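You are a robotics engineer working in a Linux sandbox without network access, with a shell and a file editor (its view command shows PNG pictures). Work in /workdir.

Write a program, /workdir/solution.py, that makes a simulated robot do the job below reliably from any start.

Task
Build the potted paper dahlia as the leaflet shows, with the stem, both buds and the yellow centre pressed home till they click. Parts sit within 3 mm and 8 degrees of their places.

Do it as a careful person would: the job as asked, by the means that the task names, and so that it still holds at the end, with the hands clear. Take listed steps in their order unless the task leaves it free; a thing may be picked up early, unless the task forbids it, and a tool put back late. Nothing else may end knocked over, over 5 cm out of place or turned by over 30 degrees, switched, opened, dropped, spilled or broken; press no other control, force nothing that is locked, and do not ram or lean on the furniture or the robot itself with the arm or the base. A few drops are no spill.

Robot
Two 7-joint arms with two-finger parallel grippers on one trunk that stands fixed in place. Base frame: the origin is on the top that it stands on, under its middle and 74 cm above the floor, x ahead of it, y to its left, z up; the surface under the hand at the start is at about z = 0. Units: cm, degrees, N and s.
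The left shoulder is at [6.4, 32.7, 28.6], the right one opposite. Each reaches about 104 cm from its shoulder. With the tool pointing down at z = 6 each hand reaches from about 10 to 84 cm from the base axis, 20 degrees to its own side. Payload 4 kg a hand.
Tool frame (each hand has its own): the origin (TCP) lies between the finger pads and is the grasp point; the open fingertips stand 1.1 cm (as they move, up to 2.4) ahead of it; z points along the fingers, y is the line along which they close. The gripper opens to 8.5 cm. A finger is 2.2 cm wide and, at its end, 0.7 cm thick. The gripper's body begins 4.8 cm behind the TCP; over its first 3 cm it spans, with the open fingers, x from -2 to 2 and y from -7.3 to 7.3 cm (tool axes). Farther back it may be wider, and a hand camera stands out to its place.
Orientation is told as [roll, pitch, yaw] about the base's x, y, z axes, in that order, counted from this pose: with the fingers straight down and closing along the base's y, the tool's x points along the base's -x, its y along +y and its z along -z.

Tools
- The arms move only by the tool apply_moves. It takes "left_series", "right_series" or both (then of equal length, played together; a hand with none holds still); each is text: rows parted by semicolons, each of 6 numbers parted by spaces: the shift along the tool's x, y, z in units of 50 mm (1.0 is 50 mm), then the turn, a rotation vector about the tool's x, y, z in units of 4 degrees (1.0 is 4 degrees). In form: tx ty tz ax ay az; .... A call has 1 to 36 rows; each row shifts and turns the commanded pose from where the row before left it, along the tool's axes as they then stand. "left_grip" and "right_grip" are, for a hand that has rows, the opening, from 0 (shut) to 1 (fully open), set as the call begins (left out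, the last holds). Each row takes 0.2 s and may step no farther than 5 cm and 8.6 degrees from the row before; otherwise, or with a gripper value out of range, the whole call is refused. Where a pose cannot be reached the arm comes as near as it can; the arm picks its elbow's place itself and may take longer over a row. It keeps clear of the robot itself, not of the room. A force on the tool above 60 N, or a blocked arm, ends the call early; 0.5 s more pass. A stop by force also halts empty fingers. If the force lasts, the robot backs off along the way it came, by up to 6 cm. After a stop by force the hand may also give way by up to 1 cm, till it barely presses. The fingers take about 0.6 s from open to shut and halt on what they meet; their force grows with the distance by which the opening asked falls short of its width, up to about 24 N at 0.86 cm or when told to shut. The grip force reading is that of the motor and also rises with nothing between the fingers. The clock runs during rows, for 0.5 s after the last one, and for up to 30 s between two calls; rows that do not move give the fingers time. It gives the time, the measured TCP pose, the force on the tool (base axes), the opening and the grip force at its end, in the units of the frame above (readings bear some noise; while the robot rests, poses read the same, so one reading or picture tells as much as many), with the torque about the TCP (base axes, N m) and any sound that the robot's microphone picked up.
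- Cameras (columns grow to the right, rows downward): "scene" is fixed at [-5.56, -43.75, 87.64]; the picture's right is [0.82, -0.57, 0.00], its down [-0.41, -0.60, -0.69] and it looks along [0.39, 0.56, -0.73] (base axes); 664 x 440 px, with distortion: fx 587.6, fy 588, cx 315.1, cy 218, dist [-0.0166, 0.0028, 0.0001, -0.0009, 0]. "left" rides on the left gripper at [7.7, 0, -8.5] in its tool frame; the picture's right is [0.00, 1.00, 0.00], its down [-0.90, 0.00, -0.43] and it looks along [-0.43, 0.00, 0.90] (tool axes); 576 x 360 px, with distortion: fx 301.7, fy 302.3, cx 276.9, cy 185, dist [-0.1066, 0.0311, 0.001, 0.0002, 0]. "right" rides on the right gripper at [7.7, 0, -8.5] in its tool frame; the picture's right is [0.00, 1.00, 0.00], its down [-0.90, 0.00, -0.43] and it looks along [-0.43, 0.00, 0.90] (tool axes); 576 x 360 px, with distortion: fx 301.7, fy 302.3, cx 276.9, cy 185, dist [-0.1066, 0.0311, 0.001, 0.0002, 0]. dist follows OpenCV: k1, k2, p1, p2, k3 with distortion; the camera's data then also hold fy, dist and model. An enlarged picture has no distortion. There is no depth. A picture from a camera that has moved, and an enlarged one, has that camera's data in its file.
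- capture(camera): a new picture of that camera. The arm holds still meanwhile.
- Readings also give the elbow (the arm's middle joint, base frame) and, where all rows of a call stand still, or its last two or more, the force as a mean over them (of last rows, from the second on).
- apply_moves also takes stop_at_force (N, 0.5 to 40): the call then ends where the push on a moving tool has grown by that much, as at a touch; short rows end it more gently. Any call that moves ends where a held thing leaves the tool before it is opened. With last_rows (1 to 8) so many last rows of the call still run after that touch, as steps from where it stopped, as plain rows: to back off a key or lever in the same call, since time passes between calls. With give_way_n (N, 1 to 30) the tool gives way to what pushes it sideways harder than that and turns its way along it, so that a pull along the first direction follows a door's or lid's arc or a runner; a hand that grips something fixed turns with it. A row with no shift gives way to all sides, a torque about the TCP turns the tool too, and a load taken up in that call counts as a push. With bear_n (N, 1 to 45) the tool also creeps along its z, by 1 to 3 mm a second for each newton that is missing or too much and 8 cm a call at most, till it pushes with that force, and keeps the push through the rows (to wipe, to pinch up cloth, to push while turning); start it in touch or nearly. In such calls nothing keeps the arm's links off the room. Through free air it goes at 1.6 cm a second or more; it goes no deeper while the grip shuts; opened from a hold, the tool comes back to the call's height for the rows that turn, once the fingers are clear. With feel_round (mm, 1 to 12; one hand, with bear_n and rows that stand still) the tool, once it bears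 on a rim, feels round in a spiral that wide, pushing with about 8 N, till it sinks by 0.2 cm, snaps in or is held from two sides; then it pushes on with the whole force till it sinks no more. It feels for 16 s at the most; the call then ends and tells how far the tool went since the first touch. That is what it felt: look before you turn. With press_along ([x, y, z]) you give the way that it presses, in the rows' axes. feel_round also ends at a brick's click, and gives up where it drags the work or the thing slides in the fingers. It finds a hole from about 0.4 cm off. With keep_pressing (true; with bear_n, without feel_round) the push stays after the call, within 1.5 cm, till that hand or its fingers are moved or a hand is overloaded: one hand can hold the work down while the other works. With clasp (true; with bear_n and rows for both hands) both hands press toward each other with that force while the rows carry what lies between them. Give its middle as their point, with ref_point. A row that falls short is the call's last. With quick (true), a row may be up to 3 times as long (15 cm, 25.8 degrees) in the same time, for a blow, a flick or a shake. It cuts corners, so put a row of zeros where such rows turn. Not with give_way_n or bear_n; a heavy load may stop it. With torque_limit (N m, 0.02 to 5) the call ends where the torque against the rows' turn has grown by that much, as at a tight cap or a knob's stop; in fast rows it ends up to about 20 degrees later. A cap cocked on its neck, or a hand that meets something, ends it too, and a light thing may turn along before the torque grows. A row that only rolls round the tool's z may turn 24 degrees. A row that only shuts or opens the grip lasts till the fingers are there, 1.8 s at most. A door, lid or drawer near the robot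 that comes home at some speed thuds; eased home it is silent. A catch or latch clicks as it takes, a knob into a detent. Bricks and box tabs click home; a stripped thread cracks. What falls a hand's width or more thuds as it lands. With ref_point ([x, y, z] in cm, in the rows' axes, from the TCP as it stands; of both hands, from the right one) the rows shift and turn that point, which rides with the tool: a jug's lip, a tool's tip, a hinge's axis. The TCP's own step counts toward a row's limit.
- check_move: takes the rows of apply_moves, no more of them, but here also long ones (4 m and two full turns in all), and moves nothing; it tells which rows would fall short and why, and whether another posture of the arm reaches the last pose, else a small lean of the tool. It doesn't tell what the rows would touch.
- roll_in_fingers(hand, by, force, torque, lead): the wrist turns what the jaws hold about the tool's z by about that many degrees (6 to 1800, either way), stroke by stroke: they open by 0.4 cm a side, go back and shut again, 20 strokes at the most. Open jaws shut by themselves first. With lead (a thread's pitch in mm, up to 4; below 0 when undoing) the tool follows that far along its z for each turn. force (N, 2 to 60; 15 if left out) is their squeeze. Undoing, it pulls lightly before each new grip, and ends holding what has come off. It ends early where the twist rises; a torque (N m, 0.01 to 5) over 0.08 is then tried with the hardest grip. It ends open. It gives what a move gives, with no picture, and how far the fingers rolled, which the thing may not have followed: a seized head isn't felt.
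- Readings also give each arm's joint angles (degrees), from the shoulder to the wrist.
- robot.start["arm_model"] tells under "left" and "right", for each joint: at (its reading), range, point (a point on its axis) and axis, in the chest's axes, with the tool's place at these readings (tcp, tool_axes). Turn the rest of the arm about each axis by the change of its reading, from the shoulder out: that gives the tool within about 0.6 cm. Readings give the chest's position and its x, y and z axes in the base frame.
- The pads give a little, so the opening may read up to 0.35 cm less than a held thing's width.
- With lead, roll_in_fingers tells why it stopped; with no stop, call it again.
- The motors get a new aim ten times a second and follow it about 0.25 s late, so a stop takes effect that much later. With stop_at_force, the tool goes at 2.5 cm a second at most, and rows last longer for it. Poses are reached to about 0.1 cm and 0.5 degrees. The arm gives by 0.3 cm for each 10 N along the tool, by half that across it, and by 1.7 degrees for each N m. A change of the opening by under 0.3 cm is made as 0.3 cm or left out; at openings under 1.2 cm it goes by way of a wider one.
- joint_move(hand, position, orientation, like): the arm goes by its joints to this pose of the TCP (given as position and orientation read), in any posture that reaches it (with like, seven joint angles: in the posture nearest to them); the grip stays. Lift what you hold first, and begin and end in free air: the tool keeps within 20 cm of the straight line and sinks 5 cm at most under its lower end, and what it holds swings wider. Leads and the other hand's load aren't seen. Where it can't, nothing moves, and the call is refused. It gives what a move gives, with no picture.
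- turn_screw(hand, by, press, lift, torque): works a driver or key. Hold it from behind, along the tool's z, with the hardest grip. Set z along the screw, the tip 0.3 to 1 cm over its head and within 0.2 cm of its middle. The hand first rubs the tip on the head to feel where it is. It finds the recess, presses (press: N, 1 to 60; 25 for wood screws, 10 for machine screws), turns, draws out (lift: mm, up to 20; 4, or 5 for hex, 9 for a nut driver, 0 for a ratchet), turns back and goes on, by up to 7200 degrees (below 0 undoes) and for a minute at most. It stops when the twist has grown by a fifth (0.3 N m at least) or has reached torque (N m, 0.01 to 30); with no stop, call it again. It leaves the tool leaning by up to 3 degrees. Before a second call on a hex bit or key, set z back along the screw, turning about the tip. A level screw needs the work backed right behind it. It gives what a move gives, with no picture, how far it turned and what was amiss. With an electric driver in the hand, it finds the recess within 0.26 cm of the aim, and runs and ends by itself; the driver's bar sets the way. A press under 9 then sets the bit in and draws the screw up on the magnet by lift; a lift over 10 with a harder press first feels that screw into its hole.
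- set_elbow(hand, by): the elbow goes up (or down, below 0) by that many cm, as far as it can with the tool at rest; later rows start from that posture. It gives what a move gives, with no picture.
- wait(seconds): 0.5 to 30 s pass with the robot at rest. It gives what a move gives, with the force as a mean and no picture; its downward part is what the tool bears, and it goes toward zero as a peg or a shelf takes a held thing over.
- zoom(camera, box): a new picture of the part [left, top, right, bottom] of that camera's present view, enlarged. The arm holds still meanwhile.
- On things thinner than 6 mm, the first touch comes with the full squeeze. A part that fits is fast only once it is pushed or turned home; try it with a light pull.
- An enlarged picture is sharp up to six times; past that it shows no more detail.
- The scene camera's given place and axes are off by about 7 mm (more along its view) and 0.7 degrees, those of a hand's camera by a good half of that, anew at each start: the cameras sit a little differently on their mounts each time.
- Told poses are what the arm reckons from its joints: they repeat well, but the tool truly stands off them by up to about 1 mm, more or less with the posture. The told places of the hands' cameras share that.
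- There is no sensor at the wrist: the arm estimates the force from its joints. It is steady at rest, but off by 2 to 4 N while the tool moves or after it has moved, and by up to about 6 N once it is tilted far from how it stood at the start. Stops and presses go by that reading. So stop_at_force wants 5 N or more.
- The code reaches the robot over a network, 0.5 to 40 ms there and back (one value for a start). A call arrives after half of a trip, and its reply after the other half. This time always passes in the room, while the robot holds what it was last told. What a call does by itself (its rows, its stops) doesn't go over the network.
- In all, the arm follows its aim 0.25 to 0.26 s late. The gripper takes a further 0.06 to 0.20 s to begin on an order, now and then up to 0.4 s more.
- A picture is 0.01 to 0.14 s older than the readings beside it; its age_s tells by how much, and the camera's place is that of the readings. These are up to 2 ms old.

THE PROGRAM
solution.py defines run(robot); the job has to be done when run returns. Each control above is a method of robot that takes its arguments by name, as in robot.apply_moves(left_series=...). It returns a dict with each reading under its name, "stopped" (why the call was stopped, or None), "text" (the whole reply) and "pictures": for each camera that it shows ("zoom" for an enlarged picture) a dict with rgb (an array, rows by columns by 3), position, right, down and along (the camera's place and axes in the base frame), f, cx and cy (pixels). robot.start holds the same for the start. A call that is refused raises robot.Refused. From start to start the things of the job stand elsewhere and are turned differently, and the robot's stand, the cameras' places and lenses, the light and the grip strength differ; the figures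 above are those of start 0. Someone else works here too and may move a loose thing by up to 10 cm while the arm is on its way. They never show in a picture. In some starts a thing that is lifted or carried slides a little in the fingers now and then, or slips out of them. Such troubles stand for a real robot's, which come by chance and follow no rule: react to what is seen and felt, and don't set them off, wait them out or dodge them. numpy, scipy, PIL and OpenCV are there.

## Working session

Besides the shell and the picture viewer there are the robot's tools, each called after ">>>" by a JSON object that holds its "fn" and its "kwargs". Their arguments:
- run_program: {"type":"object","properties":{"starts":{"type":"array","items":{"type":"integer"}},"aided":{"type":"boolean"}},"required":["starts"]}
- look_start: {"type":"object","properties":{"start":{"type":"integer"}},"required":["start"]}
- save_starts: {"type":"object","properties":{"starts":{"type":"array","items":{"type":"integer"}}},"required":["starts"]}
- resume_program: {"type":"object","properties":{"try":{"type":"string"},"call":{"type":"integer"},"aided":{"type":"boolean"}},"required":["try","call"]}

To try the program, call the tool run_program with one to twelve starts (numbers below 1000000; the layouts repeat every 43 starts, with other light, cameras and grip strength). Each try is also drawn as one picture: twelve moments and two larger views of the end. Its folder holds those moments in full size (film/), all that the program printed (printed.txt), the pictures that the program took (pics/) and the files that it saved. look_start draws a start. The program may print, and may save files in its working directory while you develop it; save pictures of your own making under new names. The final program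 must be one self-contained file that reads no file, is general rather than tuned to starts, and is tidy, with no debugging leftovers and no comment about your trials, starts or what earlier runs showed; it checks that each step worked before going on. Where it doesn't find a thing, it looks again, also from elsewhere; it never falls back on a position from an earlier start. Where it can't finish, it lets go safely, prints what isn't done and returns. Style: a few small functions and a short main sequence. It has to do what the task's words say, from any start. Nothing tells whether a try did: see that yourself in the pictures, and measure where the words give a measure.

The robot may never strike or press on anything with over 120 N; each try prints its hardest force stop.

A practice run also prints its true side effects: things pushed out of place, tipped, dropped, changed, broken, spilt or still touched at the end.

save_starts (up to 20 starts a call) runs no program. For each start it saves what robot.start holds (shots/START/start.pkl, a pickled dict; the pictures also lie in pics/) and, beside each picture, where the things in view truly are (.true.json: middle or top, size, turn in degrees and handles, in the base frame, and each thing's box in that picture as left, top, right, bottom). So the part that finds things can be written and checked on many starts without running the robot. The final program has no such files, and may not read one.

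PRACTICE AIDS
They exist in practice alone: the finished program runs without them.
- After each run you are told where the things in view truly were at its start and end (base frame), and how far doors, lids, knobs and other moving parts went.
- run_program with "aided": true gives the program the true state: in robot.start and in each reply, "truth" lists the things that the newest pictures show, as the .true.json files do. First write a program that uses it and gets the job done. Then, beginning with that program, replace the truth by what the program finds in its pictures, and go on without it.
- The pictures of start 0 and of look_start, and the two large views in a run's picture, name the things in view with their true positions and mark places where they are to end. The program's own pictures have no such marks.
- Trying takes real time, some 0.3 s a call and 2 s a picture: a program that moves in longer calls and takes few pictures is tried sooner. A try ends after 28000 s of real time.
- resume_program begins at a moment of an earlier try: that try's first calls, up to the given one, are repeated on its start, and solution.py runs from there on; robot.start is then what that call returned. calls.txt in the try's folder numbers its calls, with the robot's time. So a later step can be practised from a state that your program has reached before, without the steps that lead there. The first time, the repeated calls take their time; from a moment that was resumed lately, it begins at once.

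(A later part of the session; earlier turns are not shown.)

```bash
cd /workdir; ls; cat mk.sh; wc -l src/*; cat src/a_model.py src/b_plan.py
```

```text
clean.py
data.py
dbg.py
ex.py
last.sh
lib0.py
lv.py
mk.sh
mont.py
o.txt
o1.txt
o2.txt
pics
pr.sh
runs
shots
slides.py
solution.py
src
start0
t1.py
t2.py
t3.py
t4.py
t5.py
t_cal.py
t_col.py
t_find.py
t_lf.py
t_near.py
t_near2.py
t_near3.py
t_off.py
t_plan.py
t_plan2.py
t_room.py
t_shape.py
t_st.py
t_sv.py
tool_layouts.py
tv.py
#!/bin/bash
cd /workdir; cat src/a_model.py src/b_plan.py src/d_edges.py src/e_find.py src/c_hand.py src/f_bench.py src/g_steps.py > clean.py
if [ "$1" = final ]; then cp clean.py solution.py; else cat clean.py dbg.py > solution.py; fi
python3 -c "import solution" && (python3 -m pyflakes clean.py 2>/dev/null; wc -l clean.py)
   81 src/a_model.py
  163 src/b_plan.py
  148 src/c_hand.py
  192 src/d_edges.py
   73 src/e_find.py
  122 src/f_bench.py
  237 src/g_steps.py
 1016 total
"""Builds the potted paper dahlia: stem, two buds, four rings and the centre, in the leaflet's order.

Lengths are in cm, angles in degrees, forces in N; places are in the robot's base frame.
"""
from collections import namedtuple
from dataclasses import dataclass
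from typing import NamedTuple

import cv2
import numpy as np
from scipy.spatial.transform import Rotation

UP = np.array([0.0, 0.0, 1.0])


class Pose(NamedTuple):
    """Of a round part: the middle of its lower end, and the way to its top."""
    foot: np.ndarray
    axis: np.ndarray

    def at(self, heights):
        return self.foot + np.multiply.outer(heights, self.axis)

    def lies(self):
        return abs(self.axis[2]) < 0.7


class Trouble(Exception):
    """A step did not work out."""


@dataclass(frozen=True)
class Kind:
    """A kind of part: its size, the height of its foot when home, and how the fingers take it."""
    name: str
    length: float
    radius: float
    seat: float
    hold: float     # this point of its axis ...
    at: tuple       # ... goes to this point of the tool
    width: float    # its width there
    opening: float
    leans: tuple    # angles between the tool and its axis, the best first


SLIGHT = (0, 6, -6, 12, -12, 18, -18, 24, -24)
STEM = Kind("stem", 15.8, 0.9, 5.4, 12.3, (0, 0, 0), 0.6, 4.0, (0, 8, -8, 16, -16))
BUD = Kind("bud", 6.3, 1.25, 5.7, 5.25, (0, 0, 1.55), 2.45, 3.6, (-68, -76, -60, 60, 68, 50))
LEAF = Kind("leaf ring", 1.3, 8.2, 14.5, 1.3, (0, 0, 1.65), 1.8, 2.4, SLIGHT)
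LARGE = Kind("large ring", 2.7, 7.4, 15.8, 1.4, (0, 0, 1.75), 1.8, 2.4, SLIGHT)
MEDIUM = Kind("medium ring", 3.2, 5.3, 17.2, 1.4, (0, 0, 1.95), 1.8, 2.3, SLIGHT)
SMALL = Kind("small ring", 3.2, 2.6, 18.6, 1.4, (0, 0, 1.9), 4.8, 6.2, SLIGHT + (32, -32, 40, -40))
CENTRE = Kind("centre", 2.8, 1.1, 20.0, 2.2, (-0.5, 0, 1.75), 2.2, 3.4, (-70, -78, -62))
POT = Kind("pot", 7.5, 5.65, 0, 0, (), 0, 0, ())
ORDER = (STEM, BUD, BUD, LEAF, LARGE, MEDIUM, SMALL, CENTRE)
RINGS = (LEAF, LARGE, MEDIUM, SMALL)
SOCKET_PITCH = 3.0
DOWEL_TOP = STEM.seat + STEM.length


def unit(v):
    return v / np.linalg.norm(v, axis=-1, keepdims=True)


def turn(axis, degrees):
    """Rotation matrices about one axis."""
    angles = np.radians(np.asarray(degrees, float))
    return Rotation.from_rotvec(angles.reshape(-1, 1) * axis).as_matrix().reshape(angles.shape + (3, 3))


def swing(a, b):
    """The shortest rotation that takes direction a to direction b."""
    normal = np.cross(a, b)
    size = np.linalg.norm(normal)
    return turn(normal / max(size, 1e-9), np.degrees(np.arctan2(size, a @ b)))


def angle(a, b):
    return np.degrees(np.arccos(np.clip(a @ b, -1, 1)))


# ---------------------------------------------------------------- choosing a hand and a posture

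X, Y = np.eye(3)[:2]
UPPER_ARM, FOREARM, WRIST = 42.08, 31.44, 30.95
JOINT_LOW = np.array([-175, -126, -175, 8, -175, 5, -175])
JOINT_HIGH = np.array([175, 126, 175, 145, 175, 117, 175])
SWIVELS = np.arange(-45.0, 46, 15)
CRUISE = 39.0  # height of the tool on long ways
PARK = np.array([22.0, 58.0, 40.0])
# Balls (x, y, z, radius) that cover the gripper's body, its camera and the wrist, in the tool's axes.
HAND_BALLS = np.array([[0, 0, -6.6, 2.2], [0, 4.6, -6, 2.2], [0, -4.6, -6, 2.2], [0, 0, -11, 4.2],
                       [7.2, 0, -10, 2.8], [5.3, 3, -14.5, 2.8], [5.3, -3, -14.5, 2.8], [-3.5, 0, -10, 2.7],
                       [0, 0, -16, 4.6], [0, 0, -21, 4.6], [0, 0, -26, 4.8], [0, 0, -31, 5.2]])
# Obstacles are posts, that is upright cylinders (x, y, radius, bottom, top). These are the mast and the pedestals.
ROBOT_POSTS = [(0, 0, 4.5, 0, 12), (-7, 0, 5, 0, 70), (6, 33, 4.8, 0, 35), (6, -33, 4.8, 0, 35)]
TABLE_POST = (0, 0, 500, -50, 0)
Visit = namedtuple("Visit", "cost side path axes joints")  # the path runs from cruising height down to the pose


def shoulder(side):
    return np.array([6.0, 33.0 * side, 28.58])


def arm_postures(side, position, axes, swivel):
    """Joint angles for poses of the tool and a swivel of the elbow, and the elbow's place."""
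    w = position - WRIST * axes[..., 2] - shoulder(side)
    bend = np.arccos(np.clip(((w ** 2).sum(-1) - UPPER_ARM ** 2 - FOREARM ** 2) / (2 * UPPER_ARM * FOREARM), -1, 1))
    roll = np.radians(swivel) * side + 0 * bend
    out, on = FOREARM * np.sin(bend), UPPER_ARM + FOREARM * np.cos(bend)
    reach = np.sqrt(np.maximum(w[..., 0] ** 2 + w[..., 1] ** 2 - (out * np.sin(roll)) ** 2, 0))
    pitch = np.degrees(np.arctan2(reach, w[..., 2]) - np.arctan2(out * np.cos(roll), on))
    yaw = np.degrees(np.arctan2(w[..., 1], w[..., 0]) - np.arctan2(out * np.sin(roll), reach))
    roll, bend = np.degrees(roll), np.where(reach > 10, np.degrees(bend), 0)
    upper = turn(UP, yaw) @ turn(Y, pitch)
    m = np.swapaxes(upper @ turn(UP, roll) @ turn(Y, bend), -1, -2) @ axes @ np.diag([-1.0, -1.0, 1.0])
    wrist = np.degrees([side * np.arctan2(m[..., 1, 2], m[..., 0, 2]), np.arccos(np.clip(m[..., 2, 2], -1, 1)),
                        side * np.arctan2(m[..., 2, 1], -m[..., 2, 0])])
    return np.stack([-side * yaw, pitch, side * roll, bend, *wrist], -1), shoulder(side) + UPPER_ARM * upper[..., 2]


def fingertip(gap):
    """How far the fingertips stand ahead of the tool's origin."""
    return np.sqrt(5.715 ** 2 - (gap / 2 - 0.5) ** 2) - 3.33


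def finger_balls(gap):
    """Balls that cover both fingers at this opening."""
    one = np.array([[0.7, 0.35, -0.4, 0.4], [-0.7, 0.35, -0.4, 0.4], [0, 0.6, -2.0, 0.9], [0, 1.2, -3.7, 1.3],
                    [0, 2.0, -5.5, 1.8]]) + [0, gap / 2, fingertip(gap), 0]
    return np.r_[one, one * [1, -1, 1, 1]]


def load_balls(kind, held):
    """Balls that cover a held part."""
    if kind in RINGS:
        rim = turn(held.axis, np.arange(0, 360, 30)) @ unit(np.cross(held.axis, X))
        return np.c_[held.foot + held.axis + rim * (kind.radius - 1), np.full(12, 0.7)]
    return np.c_[held.foot + np.linspace(0.5, kind.length - 1, 4)[:, None] * held.axis, np.full(4, 0.7)]


def clearance(centres, radii, posts):
    """The free room round each ball."""
    x, y, radius, bottom, top = np.array(posts, np.float32).T
    centres = centres.astype(np.float32)[..., None]
    across = np.hypot(centres[..., 0, :] - x, centres[..., 1, :] - y) - radius
    along = np.maximum(bottom - centres[..., 2, :], centres[..., 2, :] - top)
    outside = np.hypot(np.maximum(across, 0), np.maximum(along, 0))
    return (outside + np.minimum(np.maximum(across, along), 0)).min(-1) - radii


def ways_down(side, position, axes, way, height):
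    """Paths from cruising height down to poses of the tool: along `way`, but kept within easy reach higher up."""
    low = position[:, 2:]
    rises = np.linspace(np.maximum(height - low, 11), 10 + 0 * low, 4)
    upper = position + way / way[..., 2:] * rises
    wrist = upper - WRIST * axes[..., 2] - shoulder(side)
    reach, rise = np.linalg.norm(wrist[..., :2], axis=-1, keepdims=True), np.minimum(wrist[..., 2:], 55)
    easy = np.clip(reach, np.linspace(27, 0, 4)[:, None, None], np.sqrt(69.0 ** 2 - rise ** 2) - np.maximum(rise - 38, 0))
    upper[:3] += (wrist * [1, 1, 0] * (easy / reach - 1))[:3]
    return np.stack([*upper, position + 4 * way, position], 1)


def best_visit(side, paths, axes, gap, posts, load=None):
    """The path that keeps the joints farthest from their limits and the hand farthest from the obstacles."""
    joints, elbow = arm_postures(side, paths[:, None], axes[:, None, None], SWIVELS[:, None])
    margin = np.minimum(joints - JOINT_LOW, JOINT_HIGH - joints).min((-1, -2))
    twist = np.abs(np.diff(joints, axis=-2)).max((-1, -2))

    def placed(balls):
        return paths[:, :, None] + np.einsum("nij,kj->nki", axes, balls[:, :3])[:, None], balls[:, 3]

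    other_arm = [(6, -33 * side, 6.5, 28, 75), (PARK[0], -PARK[1] * side, 11, 35, 80)]
    posts = [TABLE_POST] + ROBOT_POSTS + other_arm + posts
    centres, radii = placed(HAND_BALLS)
    own_arm = shoulder(side) + (elbow - shoulder(side))[..., None, :] * np.linspace(0.15, 0.75, 4)[:, None]
    room = np.linalg.norm(centres[:, None, :, 3:, None] - own_arm[..., None, :, :], axis=-1) - radii[3:, None] - 5
    room = np.minimum(room.min((-1, -2, -3)), clearance(centres, radii, posts).min((-1, -2))[:, None])
    tight = clearance(*placed(finger_balls(gap)), posts).min((-1, -2))
    if load is not None:
        tight = np.minimum(tight, clearance(*placed(load), posts)[:, :-1].min((-1, -2)) / 2)
    cost = (np.maximum(22 - margin, 0) ** 2 / 60 + np.abs(SWIVELS) / 30 + np.maximum(twist - 30, 0) / 5
            + np.maximum(3 - room, 0) ** 2 + 20 * np.maximum(0.3 - tight, 0)[:, None])
    cost[(margin < 3) | (room < 0.3) | (tight < -0.1)[:, None]] = np.inf
    i, j = np.unravel_index(cost.argmin(), cost.shape)
    return Visit(cost[i, j], side, paths[i], axes[i], joints[i, j, 0])


def held_pose(kind, lean):
    """How a part lies in the tool's axes when it is taken at this lean."""
    axis = -turn(Y, lean) @ UP
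    return Pose(np.array(kind.at) - kind.hold * axis, axis)


def plan_visit(side, kind, held, pose, posts, on_table):
    """The best way, of all round the part's axis, for one hand to have a part, held so, at a pose."""
    flat = unit(np.cross(UP if pose.lies() else X, pose.axis))
    across = unit(Y - held.axis * held.axis[1])
    first = np.c_[pose.axis, flat, np.cross(pose.axis, flat)] @ [held.axis, across, np.cross(held.axis, across)]
    axes = turn(pose.axis, [0, -10, 10, 180, 170, 190] if pose.lies() else np.arange(0, 360, 15)) @ first
    ways = np.tile(UP, (len(axes), 1))
    if on_table and pose.lies():
        axes = axes[axes[:, 2, 2].argsort()[:3]]
        axes, ways = np.r_[axes, axes], np.r_[unit(0.2 * UP - axes[..., 2]), ways[:3]]
    paths = ways_down(side, pose.foot - axes @ held.foot, axes, ways, CRUISE + 6 * (kind is STEM))
    return best_visit(side, paths, axes, kind.opening, posts, load_balls(kind, held))


def plan_grasps(kind, pose, posts, leans):
    """Every way to take a part from the table, as (cost, how it is then held, visit)."""
    for side in (1, -1):
        for rank, lean in enumerate(leans):
            held = held_pose(kind, lean)
            visit = plan_visit(side, kind, held, pose, posts, on_table=True)
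            if np.isfinite(visit.cost):
                yield visit.cost + (abs(lean) / 4 if leans[0] == 0 else rank), held, visit


def plan_transfer(kind, grasps, goals, posts, on_table=False):
    """Of these grasps, the best (cost, how it is held, visit) with which the same hand can bring the part to a goal."""
    best = (np.inf, None, None)
    for cost, held, visit in sorted(grasps, key=lambda grasp: grasp[0]):
        if cost < best[0]:
            cost += min(plan_visit(visit.side, kind, held, goal, posts, on_table).cost for goal in goals)
            best = min(best, (cost, held, visit), key=lambda plan: plan[0])
    return best


def part_posts(kind, pose):
    if pose.lies():
        return [(x, y, kind.radius, 0, z + kind.radius) for x, y, z in pose.at(np.arange(0.8, kind.length, 1.3))]
    return [(*pose.foot[:2], kind.radius, *sorted(pose.at([0, kind.length])[:, 2]))]


def block_posts(centre, along):
    return [(*(centre + s * along)[:2], 2.3, 0, 2.8) for s in np.linspace(-7.3, 7.3, 9)]


def leaflet_posts(middle, back):
    """The leaflet stands on an edge with this middle and leans back."""
    return [(*(middle + s * np.cross(UP, back) + depth * back)[:2], 1.8, 0, min(2 * depth - 1, 26.5))
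            for depth in (1.8, 4, 6.5, 9, 11.5, 14) for s in np.linspace(-19.8, 19.8, 15)]
```

```bash
cd /workdir; cat src/c_hand.py src/f_bench.py src/g_steps.py
```

```text
# ---------------------------------------------------------------- a hand and its camera

TOOL_DOWN = np.diag([-1.0, 1.0, -1.0])
FULL_GAP = 8.5
STILL = np.zeros((1, 6))
CAMERA = np.array([7.7, 0, -8.5]), turn(Y, -25.5) @ turn(UP, 90)  # its place and axes on the tool, as built
PICTURE, LENS_MIDDLE, LENS_FOCUS = np.array([576, 360]), np.array([277, 185]), 302


class Hand:
    """One arm. It keeps the pose that it was last told, since rows count from there."""

    def __init__(self, robot, side):
        self.robot, self.side, self.name = robot, side, "left" if side > 0 else "right"
        self.reply, self.parked = robot.start, False
        self.aim = self.pose()
        self.mount, self.wood = CAMERA, None
        self.load = None

    def read(self, what):
        return np.array(self.reply[f"{self.name}_{what}"])

    def pose(self):
        told = Rotation.from_euler("xyz", self.read("orientation"), degrees=True)
        return self.read("position"), told.as_matrix() @ TOOL_DOWN

    def note(self, reply):
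        """Takes in the reply to a move; false if the move was stopped."""
        self.reply, self.parked = reply, False
        if reply["stopped"]:
            self.aim = self.pose()
            if "left the tool" in reply["stopped"] and self.load:
                kind, self.load = self.load.kind, None
                raise Trouble(f"the {kind.name} slipped out of the fingers")
        return not reply["stopped"]

    def play(self, rows, gap=None, **how):
        if gap is not None:
            how[f"{self.name}_grip"] = gap / FULL_GAP
        how[f"{self.name}_series"] = "; ".join(" ".join(f"{v:.5f}" for v in row) for row in rows)
        return self.note(self.robot.apply_moves(**how))

    def follow(self, path, axes, step, **how):
        """Goes straight through the places of a path while turning to `axes`; false if it was stopped."""
        position, turned = self.aim
        rows = []
        for place in np.atleast_2d(path):
            spin = Rotation.from_matrix(turned.T @ axes).as_rotvec(degrees=True)
            count = int(max(np.linalg.norm(place - position) / step, np.linalg.norm(spin) / 6)) + 1
            for i in range(count):
                now = turned @ Rotation.from_rotvec(spin * i / count, degrees=True).as_matrix()
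                rows.append(np.r_[now.T @ (place - position) / 5, spin / 4] / count)
            position, turned = place, axes
        self.aim = position, axes
        return all(self.play(rows[i:i + 36], **how) for i in range(0, len(rows), 36))

    def move(self, path, axes=None, step=3.5, **how):
        """Follows a path through free air."""
        done = self.follow(path, self.aim[1] if axes is None else axes, step, **how)
        position, axes = self.pose()
        if not done or np.linalg.norm(position - self.aim[0]) > 0.6 or min(np.diag(axes.T @ self.aim[1])) < 0.999:
            self.aim = position, axes
            raise Trouble(f"the {self.name} arm did not get where it was to go")

    def touch(self, goal, step=0.15):
        """Goes slowly to a place unless it meets something first; gives how far short of it it stands."""
        self.follow(goal, self.aim[1], step, stop_at_force=6)
        return np.linalg.norm(self.read("position") - goal)

    def press(self, force, rows=10, **how):
        """Bears straight down and then eases off; true if something clicked."""
        down = (self.aim[1].T @ -UP).tolist()
        self.play(STILL.repeat(rows, 0), bear_n=force, press_along=down, **how)
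        clicked = "snap" in self.reply.get("heard", "")
        self.play(STILL.repeat(6, 0), bear_n=1, press_along=down)
        self.aim = self.pose()
        return clicked

    def grip(self, gap):
        self.play(STILL, gap)
        return self.read("finger_gap")

    def squeeze(self, width):
        """Shuts the fingers on a thing of at most this width, no harder than paper bears; gives the gap."""
        for asked in width - np.array([0.4, 0.72, 1.04]):
            self.grip(asked)
            self.reply = self.robot.wait(seconds=0.5)
            if self.read("finger_force") > 6:
                break
        return self.read("finger_gap")

    def rise(self, height=CRUISE):
        position, axes = self.aim
        if position[2] < height - 11:
            self.move(ways_down(self.side, position[None], axes[None], UP, height)[0, 3::-1])
        elif position[2] < height - 1:
            self.move(np.r_[position[:2], height])

    def travel(self, position, axes, joints=None, direct=False):
        """Goes by the joints to a pose at cruising height; by way of one in easy reach if it has to."""
        if joints is None:
            postures = arm_postures(self.side, position, axes, SWIVELS)[0]
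            margin = np.minimum(postures - JOINT_LOW, JOINT_HIGH - postures).min(-1)
            joints = postures[(np.minimum(margin, 20) - np.abs(SWIVELS) / 10).argmax()]
        told = Rotation.from_matrix(axes @ TOOL_DOWN).as_euler("xyz", degrees=True)
        try:
            reply = self.robot.joint_move(hand=self.name, position=position.tolist(), orientation=told.tolist(),
                                          like=joints.tolist())
        except self.robot.Refused as refusal:
            if direct:
                raise Trouble(f"the {self.name} arm found no way: {refusal}")
            self.travel(np.array([40, 25 * self.side, 45.0]), turn(UP, 90 * self.side) @ TOOL_DOWN, direct=True)
            return self.travel(position, axes, joints, direct=True)
        self.aim = position, axes
        if not self.note(reply):
            raise Trouble(f"the {self.name} arm was stopped on its way")

    def park(self):
        if not self.parked:
            self.rise()
            self.travel(PARK * (1, self.side, 1), turn(UP, 90 * self.side) @ TOOL_DOWN)
            self.parked = True

    def zoom(self, box):
        return self.robot.zoom(camera=self.name, box=[int(v) for v in box])["pictures"]["zoom"]

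    def look(self, points=None, margin=0):
        """A view of all that the camera sees, or an enlarged one of some points and a margin round them."""
        position, axes = self.pose()
        eye, frame = position + axes @ self.mount[0], axes @ self.mount[1]
        middle = half = PICTURE / 2
        if points is not None:
            ahead = (np.atleast_2d(points) - eye) @ frame
            slopes = ahead[:, :2] / ahead[:, 2:]
            pixels = LENS_MIDDLE + LENS_FOCUS * slopes / (1 + 0.1 * (slopes ** 2).sum(1, keepdims=True))
            reach = np.ptp(pixels, axis=0) / 2 + LENS_FOCUS * margin / ahead[:, 2].mean()
            half = half * np.clip((reach / half).max(), 1 / 6, 1)
            middle = np.clip((pixels.min(0) + pixels.max(0)) / 2, half, PICTURE - half)
        return View(self.zoom(np.r_[middle - half, middle + half]), eye, frame, self.wood)

    def calibrate(self):
        """Above the table, with open fingers: learns how the camera sits on the hand and how it shows the wood."""
        self.mount = fit_camera(View(self.zoom((80, 130, 480, 360)), *CAMERA, None))
        view = self.look()
        pixels = view.pixels(TABLE[(abs(TABLE[:, 0] - 32) < 20) & (abs(TABLE[:, 1]) < 55)])
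        self.wood = np.median(view.sample(view.tints, pixels[view.shows(pixels)]), 0)


# ---------------------------------------------------------------- keeping track of the table

# Places to look from: the hand's side, x, y towards that side, and the way its camera faces. The first four see it all.
LOOKOUTS = [(side, x, y, yaw) for group in ([(34, 8, 90), (34, 40, 90)], [(34, 36, -90), (40, 16, 180), (22, 20, 0)],
                                            [(42, 50, 180), (22, 50, 0), (48, 12, 90), (20, 22, 90)])
            for side in (1, -1) for x, y, yaw in group]
GOOD_MATCH = 0.22


@dataclass(eq=False)
class Part:
    kind: Kind
    pose: Pose


def outline(kind, pose):
    """Two points between which a part's fitted edges lie."""
    return pose.at([1.3, 1.3] if kind in RINGS else [0, min(kind.length, 11)])


def measure(hand, kind, guess, slack, spins=(0,)):
    """The pose of a part that rests within about `slack` of a guess, from an enlarged picture; and how well it fits."""
    ends = outline(kind, guess)
    view, middle = hand.look(ends, 1.4 + 2 * slack), ends.mean(0)
    free = freedoms([slack * X, slack * Y, 0.04 * UP], [30 * slack * UP] if guess.lies() else [])
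    guesses = [Pose(middle + spin @ (guess.foot - middle), spin @ guess.axis) for spin in turn(UP, spins)]
    return max((fit_round(view, SHAPES[kind], pose, middle, free) for pose in guesses), key=lambda found: found[1])


class Bench:
    """The two hands, and what is known of the things on the table."""

    def __init__(self, robot):
        self.hands = {side: Hand(robot, side) for side in (1, -1)}
        self.done = 0               # so many parts are built in
        self.loose = []             # the other parts, as far as they have been seen
        self.pot = self.row = None  # the pot's middle, and the direction of its row of sockets
        self.sockets = [1, -1]      # the side sockets that are free
        self.leaflet, self.block = [], []

    def seats(self, kind):
        return [Pose(self.pot + SOCKET_PITCH * n * self.row + kind.seat * UP, UP)
                for n in (self.sockets if kind is BUD else [0])]

    def posts(self, done, without=None):
        """The obstacles as they stand once so many parts are built in."""
        posts = self.leaflet + self.block
        for part in self.loose:
            if part is not without and part.kind in ORDER[done:]:
                posts += part_posts(part.kind, part.pose)
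        if self.pot is not None:
            posts += part_posts(POT, Pose(self.pot, UP))
            for kind in set(ORDER[:done]):
                places = [n for n in (1, -1) if done > 2 or n not in self.sockets] if kind is BUD else [0]
                for n in places:
                    posts += part_posts(kind, Pose(self.pot + SOCKET_PITCH * n * self.row + kind.seat * UP, UP))
        return posts

    def posts_at_seat(self, kind, done, without=None):
        """The same, less the flower for the parts that go on top of it."""
        return [post for post in self.posts(done, without) if kind in (STEM, BUD) or post[3] < 5]

    def lacks(self, kind):
        if kind is POT:
            return self.pot is None
        known = self.loose + [hand.load for hand in self.hands.values() if hand.load]
        return sum(part.kind is kind for part in known) < ORDER[self.done:].count(kind)

    def use(self, side):
        """A hand at cruising height, with the other one out of its way."""
        self.hands[-side].park()
        self.hands[side].rise()
        return self.hands[side]

    def scan(self, hand):
        """Looks, from where a hand is, for all that is missing."""
        view = hand.look()
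        for kind in MARKS:
            for guess in sightings(view, kind) if self.lacks(kind) else ():
                room = clearance(guess.at(np.array([1.0])), 0, ROBOT_POSTS + self.posts(self.done))[0]
                if self.lacks(kind) and (room > 0.3 or kind is STEM):
                    self.examine(hand, view, kind, guess)
        return view

    def examine(self, hand, view, kind, guess):
        """Takes note of a thing if a closer look bears out that it is of this kind."""
        if kind is POT:
            middle, row, match = fit_pot(hand.look(guess.at(POT.length), 7), guess.foot, 0.4, np.arange(0, 180, 20))
            if match > GOOD_MATCH:
                self.pot, self.row = middle, row
            return
        pose, match = measure(hand, kind, guess, 0.5, np.arange(0, 360, 40) if kind is CENTRE else (0,))
        if match > GOOD_MATCH:
            self.loose.append(Part(kind, pose))
            if kind is STEM and not pose.lies():
                self.block = block_posts(pose.foot, fit_block(view, pose.foot))

    def look_from(self, side, x, y, yaw):
        hand = self.use(side)
        hand.travel(np.array([x, y * side, 42.0]), turn(UP, yaw * side) @ TOOL_DOWN)
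        if hand.read("finger_gap") < FULL_GAP - 0.2:
            hand.grip(FULL_GAP)
        if hand.wood is None:
            hand.calibrate()
        return self.scan(hand)

    def survey(self):
        for hand in self.hands.values():
            hand.rise()
        for hand in sorted(self.hands.values(), key=lambda hand: -hand.side * hand.aim[0][1]):
            hand.park()
        self.leaflet = find_leaflet([self.look_from(*lookout) for lookout in LOOKOUTS[:4]])

    def find(self, kind):
        """Looks from one place after another till no thing of this kind is missing."""
        for side, *lookout in LOOKOUTS:
            if self.lacks(kind) and not self.hands[side].load:
                self.look_from(side, *lookout)
        if self.lacks(kind):
            raise Trouble(f"the {kind.name} is nowhere to be seen")


# ---------------------------------------------------------------- taking, moving and building in

# A held part: its pose in the tool now and when it was taken, the visit by which it was taken, and where it lay.
Load = namedtuple("Load", "kind held taken visit origin")
ANY_LEAN = tuple(sign * lean for lean in (79, 65, 95, 55, 110, 45, 125) for sign in (-1, 1))


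def tool_pose(axes, held, goal):
    """The pose of the tool, turned the least from `axes`, at which a part held so is at a goal."""
    axes = swing(axes @ held.axis, goal.axis) @ axes
    return goal.foot - axes @ held.foot, axes


def check_grip(hand):
    """Measures how the part lies in the fingers: it may have shifted as they shut, and slid down since."""
    kind, taken = hand.load.kind, hand.load.taken
    position, axes = hand.pose()
    was = Pose(position + axes @ taken.foot, axes @ taken.axis)
    view, pivot = hand.look(outline(kind, was), 1.8), was.at(kind.hold)
    aside = np.cross(unit(was.at(kind.hold / 2) - view.eye), axes[:, 1])
    free = freedoms([0.05 * axes[:, 1], (0.05 if kind is STEM else 0.15) * aside, 0.25 * UP],
                    axes.T * [[0.8], [1.5 if kind is STEM else 4], [0.8]])
    guesses = [Pose(was.foot - slide * UP, was.axis) for slide in np.arange(0, 4 if kind is STEM else 0.1, 0.5)]
    pose, match = max((fit_round(view, SHAPES[kind], guess, pivot, free) for guess in guesses), key=lambda f: f[1])
    if match < 0.15:
        raise Trouble(f"the {kind.name} does not lie in the fingers as it should")
    hand.load = hand.load._replace(held=Pose((pose.foot - position) @ axes, pose.axis @ axes))


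def take(bench, part, held, visit):
    """Takes a part from the table and lifts it to cruising height."""
    kind, hand = part.kind, bench.use(visit.side)
    hand.travel(visit.path[0], visit.axes, visit.joints)
    hand.move(visit.path[1:4], gap=kind.opening)
    pose, match = measure(hand, kind, part.pose, 0.3)
    bench.loose.remove(part)
    if match < GOOD_MATCH:
        hand.move(visit.path[2::-1], gap=FULL_GAP)
        bench.scan(hand)
        raise Trouble(f"the {kind.name} is no longer where it was")
    position, axes = tool_pose(visit.axes, held, pose)
    way = unit(visit.path[4] - visit.path[5])
    hand.move(position + 4 * way, axes)
    if hand.touch(position + 0.8 * way, step=0.5) > 0.3 or hand.touch(position - 0.12 * way * (kind in RINGS)) > 0.5:
        raise Trouble(f"something is in the way of the fingers at the {kind.name}")
    if hand.reply["stopped"]:
        hand.move(hand.aim[0] + 0.05 * way)
    gap = hand.squeeze(kind.width) if kind in (BUD, SMALL) else hand.grip(0)
    if abs(gap - kind.width + 0.1) > 0.45:
        raise Trouble(f"the fingers missed the {kind.name}")
    held = Pose((pose.foot - hand.pose()[0]) @ axes, held.axis)
    hand.load = Load(kind, held, held, visit, pose)
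    check_grip(hand)  # DEBUG
    hand.move(position + 4 * way, step=1.5)
    check_grip(hand)  # DEBUG
    hand.move(visit.path[3::-1])
    check_grip(hand)


def carry(hand, goals, posts, on_table=False):
    """Brings the held part to 10 cm from the goal that is easiest to reach; gives that goal and the visit."""
    kind, held = hand.load[:2]
    visit, goal = min(((plan_visit(hand.side, kind, held, goal, posts, on_table), goal) for goal in goals),
                      key=lambda plan: plan[0].cost)
    if not np.isfinite(visit.cost):
        raise Trouble(f"the {kind.name} can't be brought to its place as it is held")
    hand.travel(visit.path[0], visit.axes, visit.joints)
    hand.move(visit.path[1:4])
    return goal, visit


def let_go(hand):
    kind, hand.load = hand.load.kind, None
    hand.grip(kind.opening)


def put_down(bench, hand, spot, visit):
    """From 10 cm above a spot, sets the held part down on the table."""
    kind = hand.load.kind
    position, axes = tool_pose(hand.aim[1], hand.load.held, spot)
    way = unit(visit.path[4] - visit.path[5])
    hand.move(position + 4 * way, axes)
    if hand.touch(position + 0.8 * way, step=0.5) < 0.3:
        hand.touch(position - 0.1 * way)
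    let_go(hand)
    hand.move(hand.aim[0] + 4 * way, step=1.5)
    hand.move(visit.path[3::-1], gap=FULL_GAP)
    bench.scan(hand)


def plan_part(bench, part, done):
    """The best (cost, how it is held, visit) for building in a part once so many others are in."""
    grasps = plan_grasps(part.kind, part.pose, bench.posts(done, part), part.kind.leans)
    return plan_transfer(part.kind, grasps, bench.seats(part.kind), bench.posts_at_seat(part.kind, done, part))


def free_spots(bench, part):
    """Poses on open table from which a part could be built in, the roomiest first."""
    kind, done = part.kind, max(ORDER.index(part.kind), bench.done)
    posts = [(x, y, radius, 0, 30) for x, y, radius, _, _ in bench.posts(done, part) + bench.posts(bench.done, part)]
    places = np.stack(np.meshgrid(np.arange(22, 50, 3.0), np.arange(-39, 40, 3.0), 0), -1).reshape(-1, 3)
    room = np.minimum(clearance(places + UP, kind.radius, posts + ROBOT_POSTS), 9)
    room -= np.linalg.norm(places - (35, bench.pot[1] / 2, 0), axis=1) / 15
    middle = part.pose.at(kind.length / 2) * (1, 1, 0)
    for place in places[np.argsort(-room)[:12:2]]:
        for spin in turn(UP, [0, 60, -60, 120, -120, 180] if part.pose.lies() else [0]):
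            spot = Pose(place + spin @ (part.pose.foot - middle), spin @ part.pose.axis)
            if plan_part(bench, Part(kind, spot), done)[0] < 15:
                yield spot


def make_room(bench):
    """Moves each part that could not be built in from where it lies, when its turn comes, onto open table."""
    for part in list(bench.loose):
        if part.kind is STEM and not part.pose.lies():
            continue
        if plan_part(bench, part, max(ORDER.index(part.kind), bench.done))[0] > 25:
            posts = bench.posts(bench.done, part)
            grasps = list(plan_grasps(part.kind, part.pose, posts, ANY_LEAN if part.pose.lies() else part.kind.leans))
            for spot in free_spots(bench, part) if grasps else ():
                cost, held, visit = plan_transfer(part.kind, grasps, [spot], posts, on_table=True)
                if np.isfinite(cost):
                    take(bench, part, held, visit)
                    hand = bench.hands[visit.side]
                    put_down(bench, hand, *carry(hand, [spot], posts, on_table=True))
                    break


def sight_seat(hand, seat, mouth):
    """Measures where the socket or the dowel's tip is, from just above it; gives the seat below it."""
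    kind = hand.load.kind
    tip, (hover, axes) = np.r_[seat.foot[:2], mouth], hand.aim
    if kind in RINGS:
        views = []
        for side in (1, -1):
            hand.move(tip - axes @ (6.5, 10.5 * side, 8.5))
            views.append(hand.look([tip, seat.foot], 1.8))
        hand.move(hover)
    else:
        views = [hand.look(tip, 2)]
    shape, free = SOCKETS.get(kind) or dowel(kind.seat), freedoms([0.35 * X, 0.35 * Y])
    poses, matches = zip(*(fit_round(view, shape, Pose(tip * (1, 1, 0), UP), tip, free) for view in views))
    return Pose(np.mean([pose.foot for pose in poses], 0) + kind.seat * UP, UP), min(matches)


def enter(bench, hand, seat):
    """Gets the held part into its socket, or onto the dowel, and as far down as it goes freely."""
    kind = hand.load.kind
    mouth = POT.length if kind in (STEM, BUD) else DOWEL_TOP
    depth = mouth - kind.seat
    for _ in range(3):
        position, axes = tool_pose(hand.aim[1], hand.load.held, seat)
        hand.move(position + (depth + 3) * UP, axes)
        expected, (seat, match) = seat, sight_seat(hand, seat, mouth)
        if match < 0.15:
            bench.pot = None
            raise Trouble("the pot is no longer where it was")
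        bench.pot = bench.pot + seat.foot - expected.foot
        check_grip(hand)
        position, axes = tool_pose(hand.aim[1], hand.load.held, seat)
        hand.move(position + (depth + 0.6) * UP, axes, step=1.5)
        hand.touch(position + (depth - 1 if kind in (BUD, CENTRE) else 0) * UP)
        if hand.read("position")[2] > position[2] + depth - 0.5:
            hand.press(8, rows=3, feel_round=5)
        if hand.read("position")[2] < position[2] + depth - 0.5 and (kind is not STEM or hand.press(30)):
            return seat
        hand.move(hand.aim[0] + 2 * UP, step=1.5)
    raise Trouble(f"the {kind.name} does not go in")


def press_home(hand, kind, seat):
    """Presses on a part that stands in its place, with the side of the shut fingers, till it clicks."""
    axes, top = hand.aim[1], seat.at(kind.length)
    position = top - axes @ (-1.1, 0, 1.5)
    hand.move(position + 2 * UP, step=1.5)
    hand.grip(0)
    hand.touch(position - 0.3 * UP)
    for force in (10, 13, 16, 19, 22, 25, 28):
        if hand.press(force):
            return
    raise Trouble(f"the {kind.name} does not click home")


def build_in(bench, kind):
    """Fetches the next part and sets it in its place."""
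    for wanted in (POT, kind):
        bench.find(wanted)
    make_room(bench)
    bench.find(kind)
    plans = [(*plan_part(bench, part, bench.done), part) for part in bench.loose if part.kind is kind]
    cost, held, visit, part = min(plans, key=lambda plan: plan[0])
    if not np.isfinite(cost):
        raise Trouble(f"no hand can bring the {kind.name} to its place")
    take(bench, part, held, visit)
    hand = bench.hands[visit.side]
    seat, visit = carry(hand, bench.seats(kind), bench.posts_at_seat(kind, bench.done))
    socket = round((seat.foot - bench.pot) @ bench.row / SOCKET_PITCH)
    seat = enter(bench, hand, seat)
    let_go(hand)
    if kind in (BUD, CENTRE):
        press_home(hand, kind, seat)
    hand.move(hand.aim[0] + (2 if kind in (BUD, CENTRE) else 8) * UP, step=1.5)
    hand.move(visit.path[3::-1])
    bench.done += 1
    if socket:
        bench.sockets.remove(socket)


def recover(bench):
    """Puts back what a hand still holds, and lifts both hands clear."""
    for hand in bench.hands.values():
        if hand.load:
            visit, origin = hand.load.visit, hand.load.origin
            hand.rise()
            hand.travel(visit.path[0], visit.axes, visit.joints)
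            hand.move(visit.path[1:4])
            put_down(bench, hand, origin, visit)
        elif not hand.parked:
            hand.grip(np.clip(hand.read("finger_gap") + 0.7, 2.4, FULL_GAP))
            hand.rise()


def run(robot):
    bench = Bench(robot)
    bench.survey()
    troubles = 0
    while bench.done < len(ORDER) and troubles < 6:
        try:
            build_in(bench, ORDER[bench.done])
        except Trouble as trouble:
            print(trouble)
            troubles += 1
            recover(bench)
    for hand in bench.hands.values():
        hand.park()
    if bench.done < len(ORDER):
        print("not built in:", ", ".join(kind.name for kind in ORDER[bench.done:]))
```

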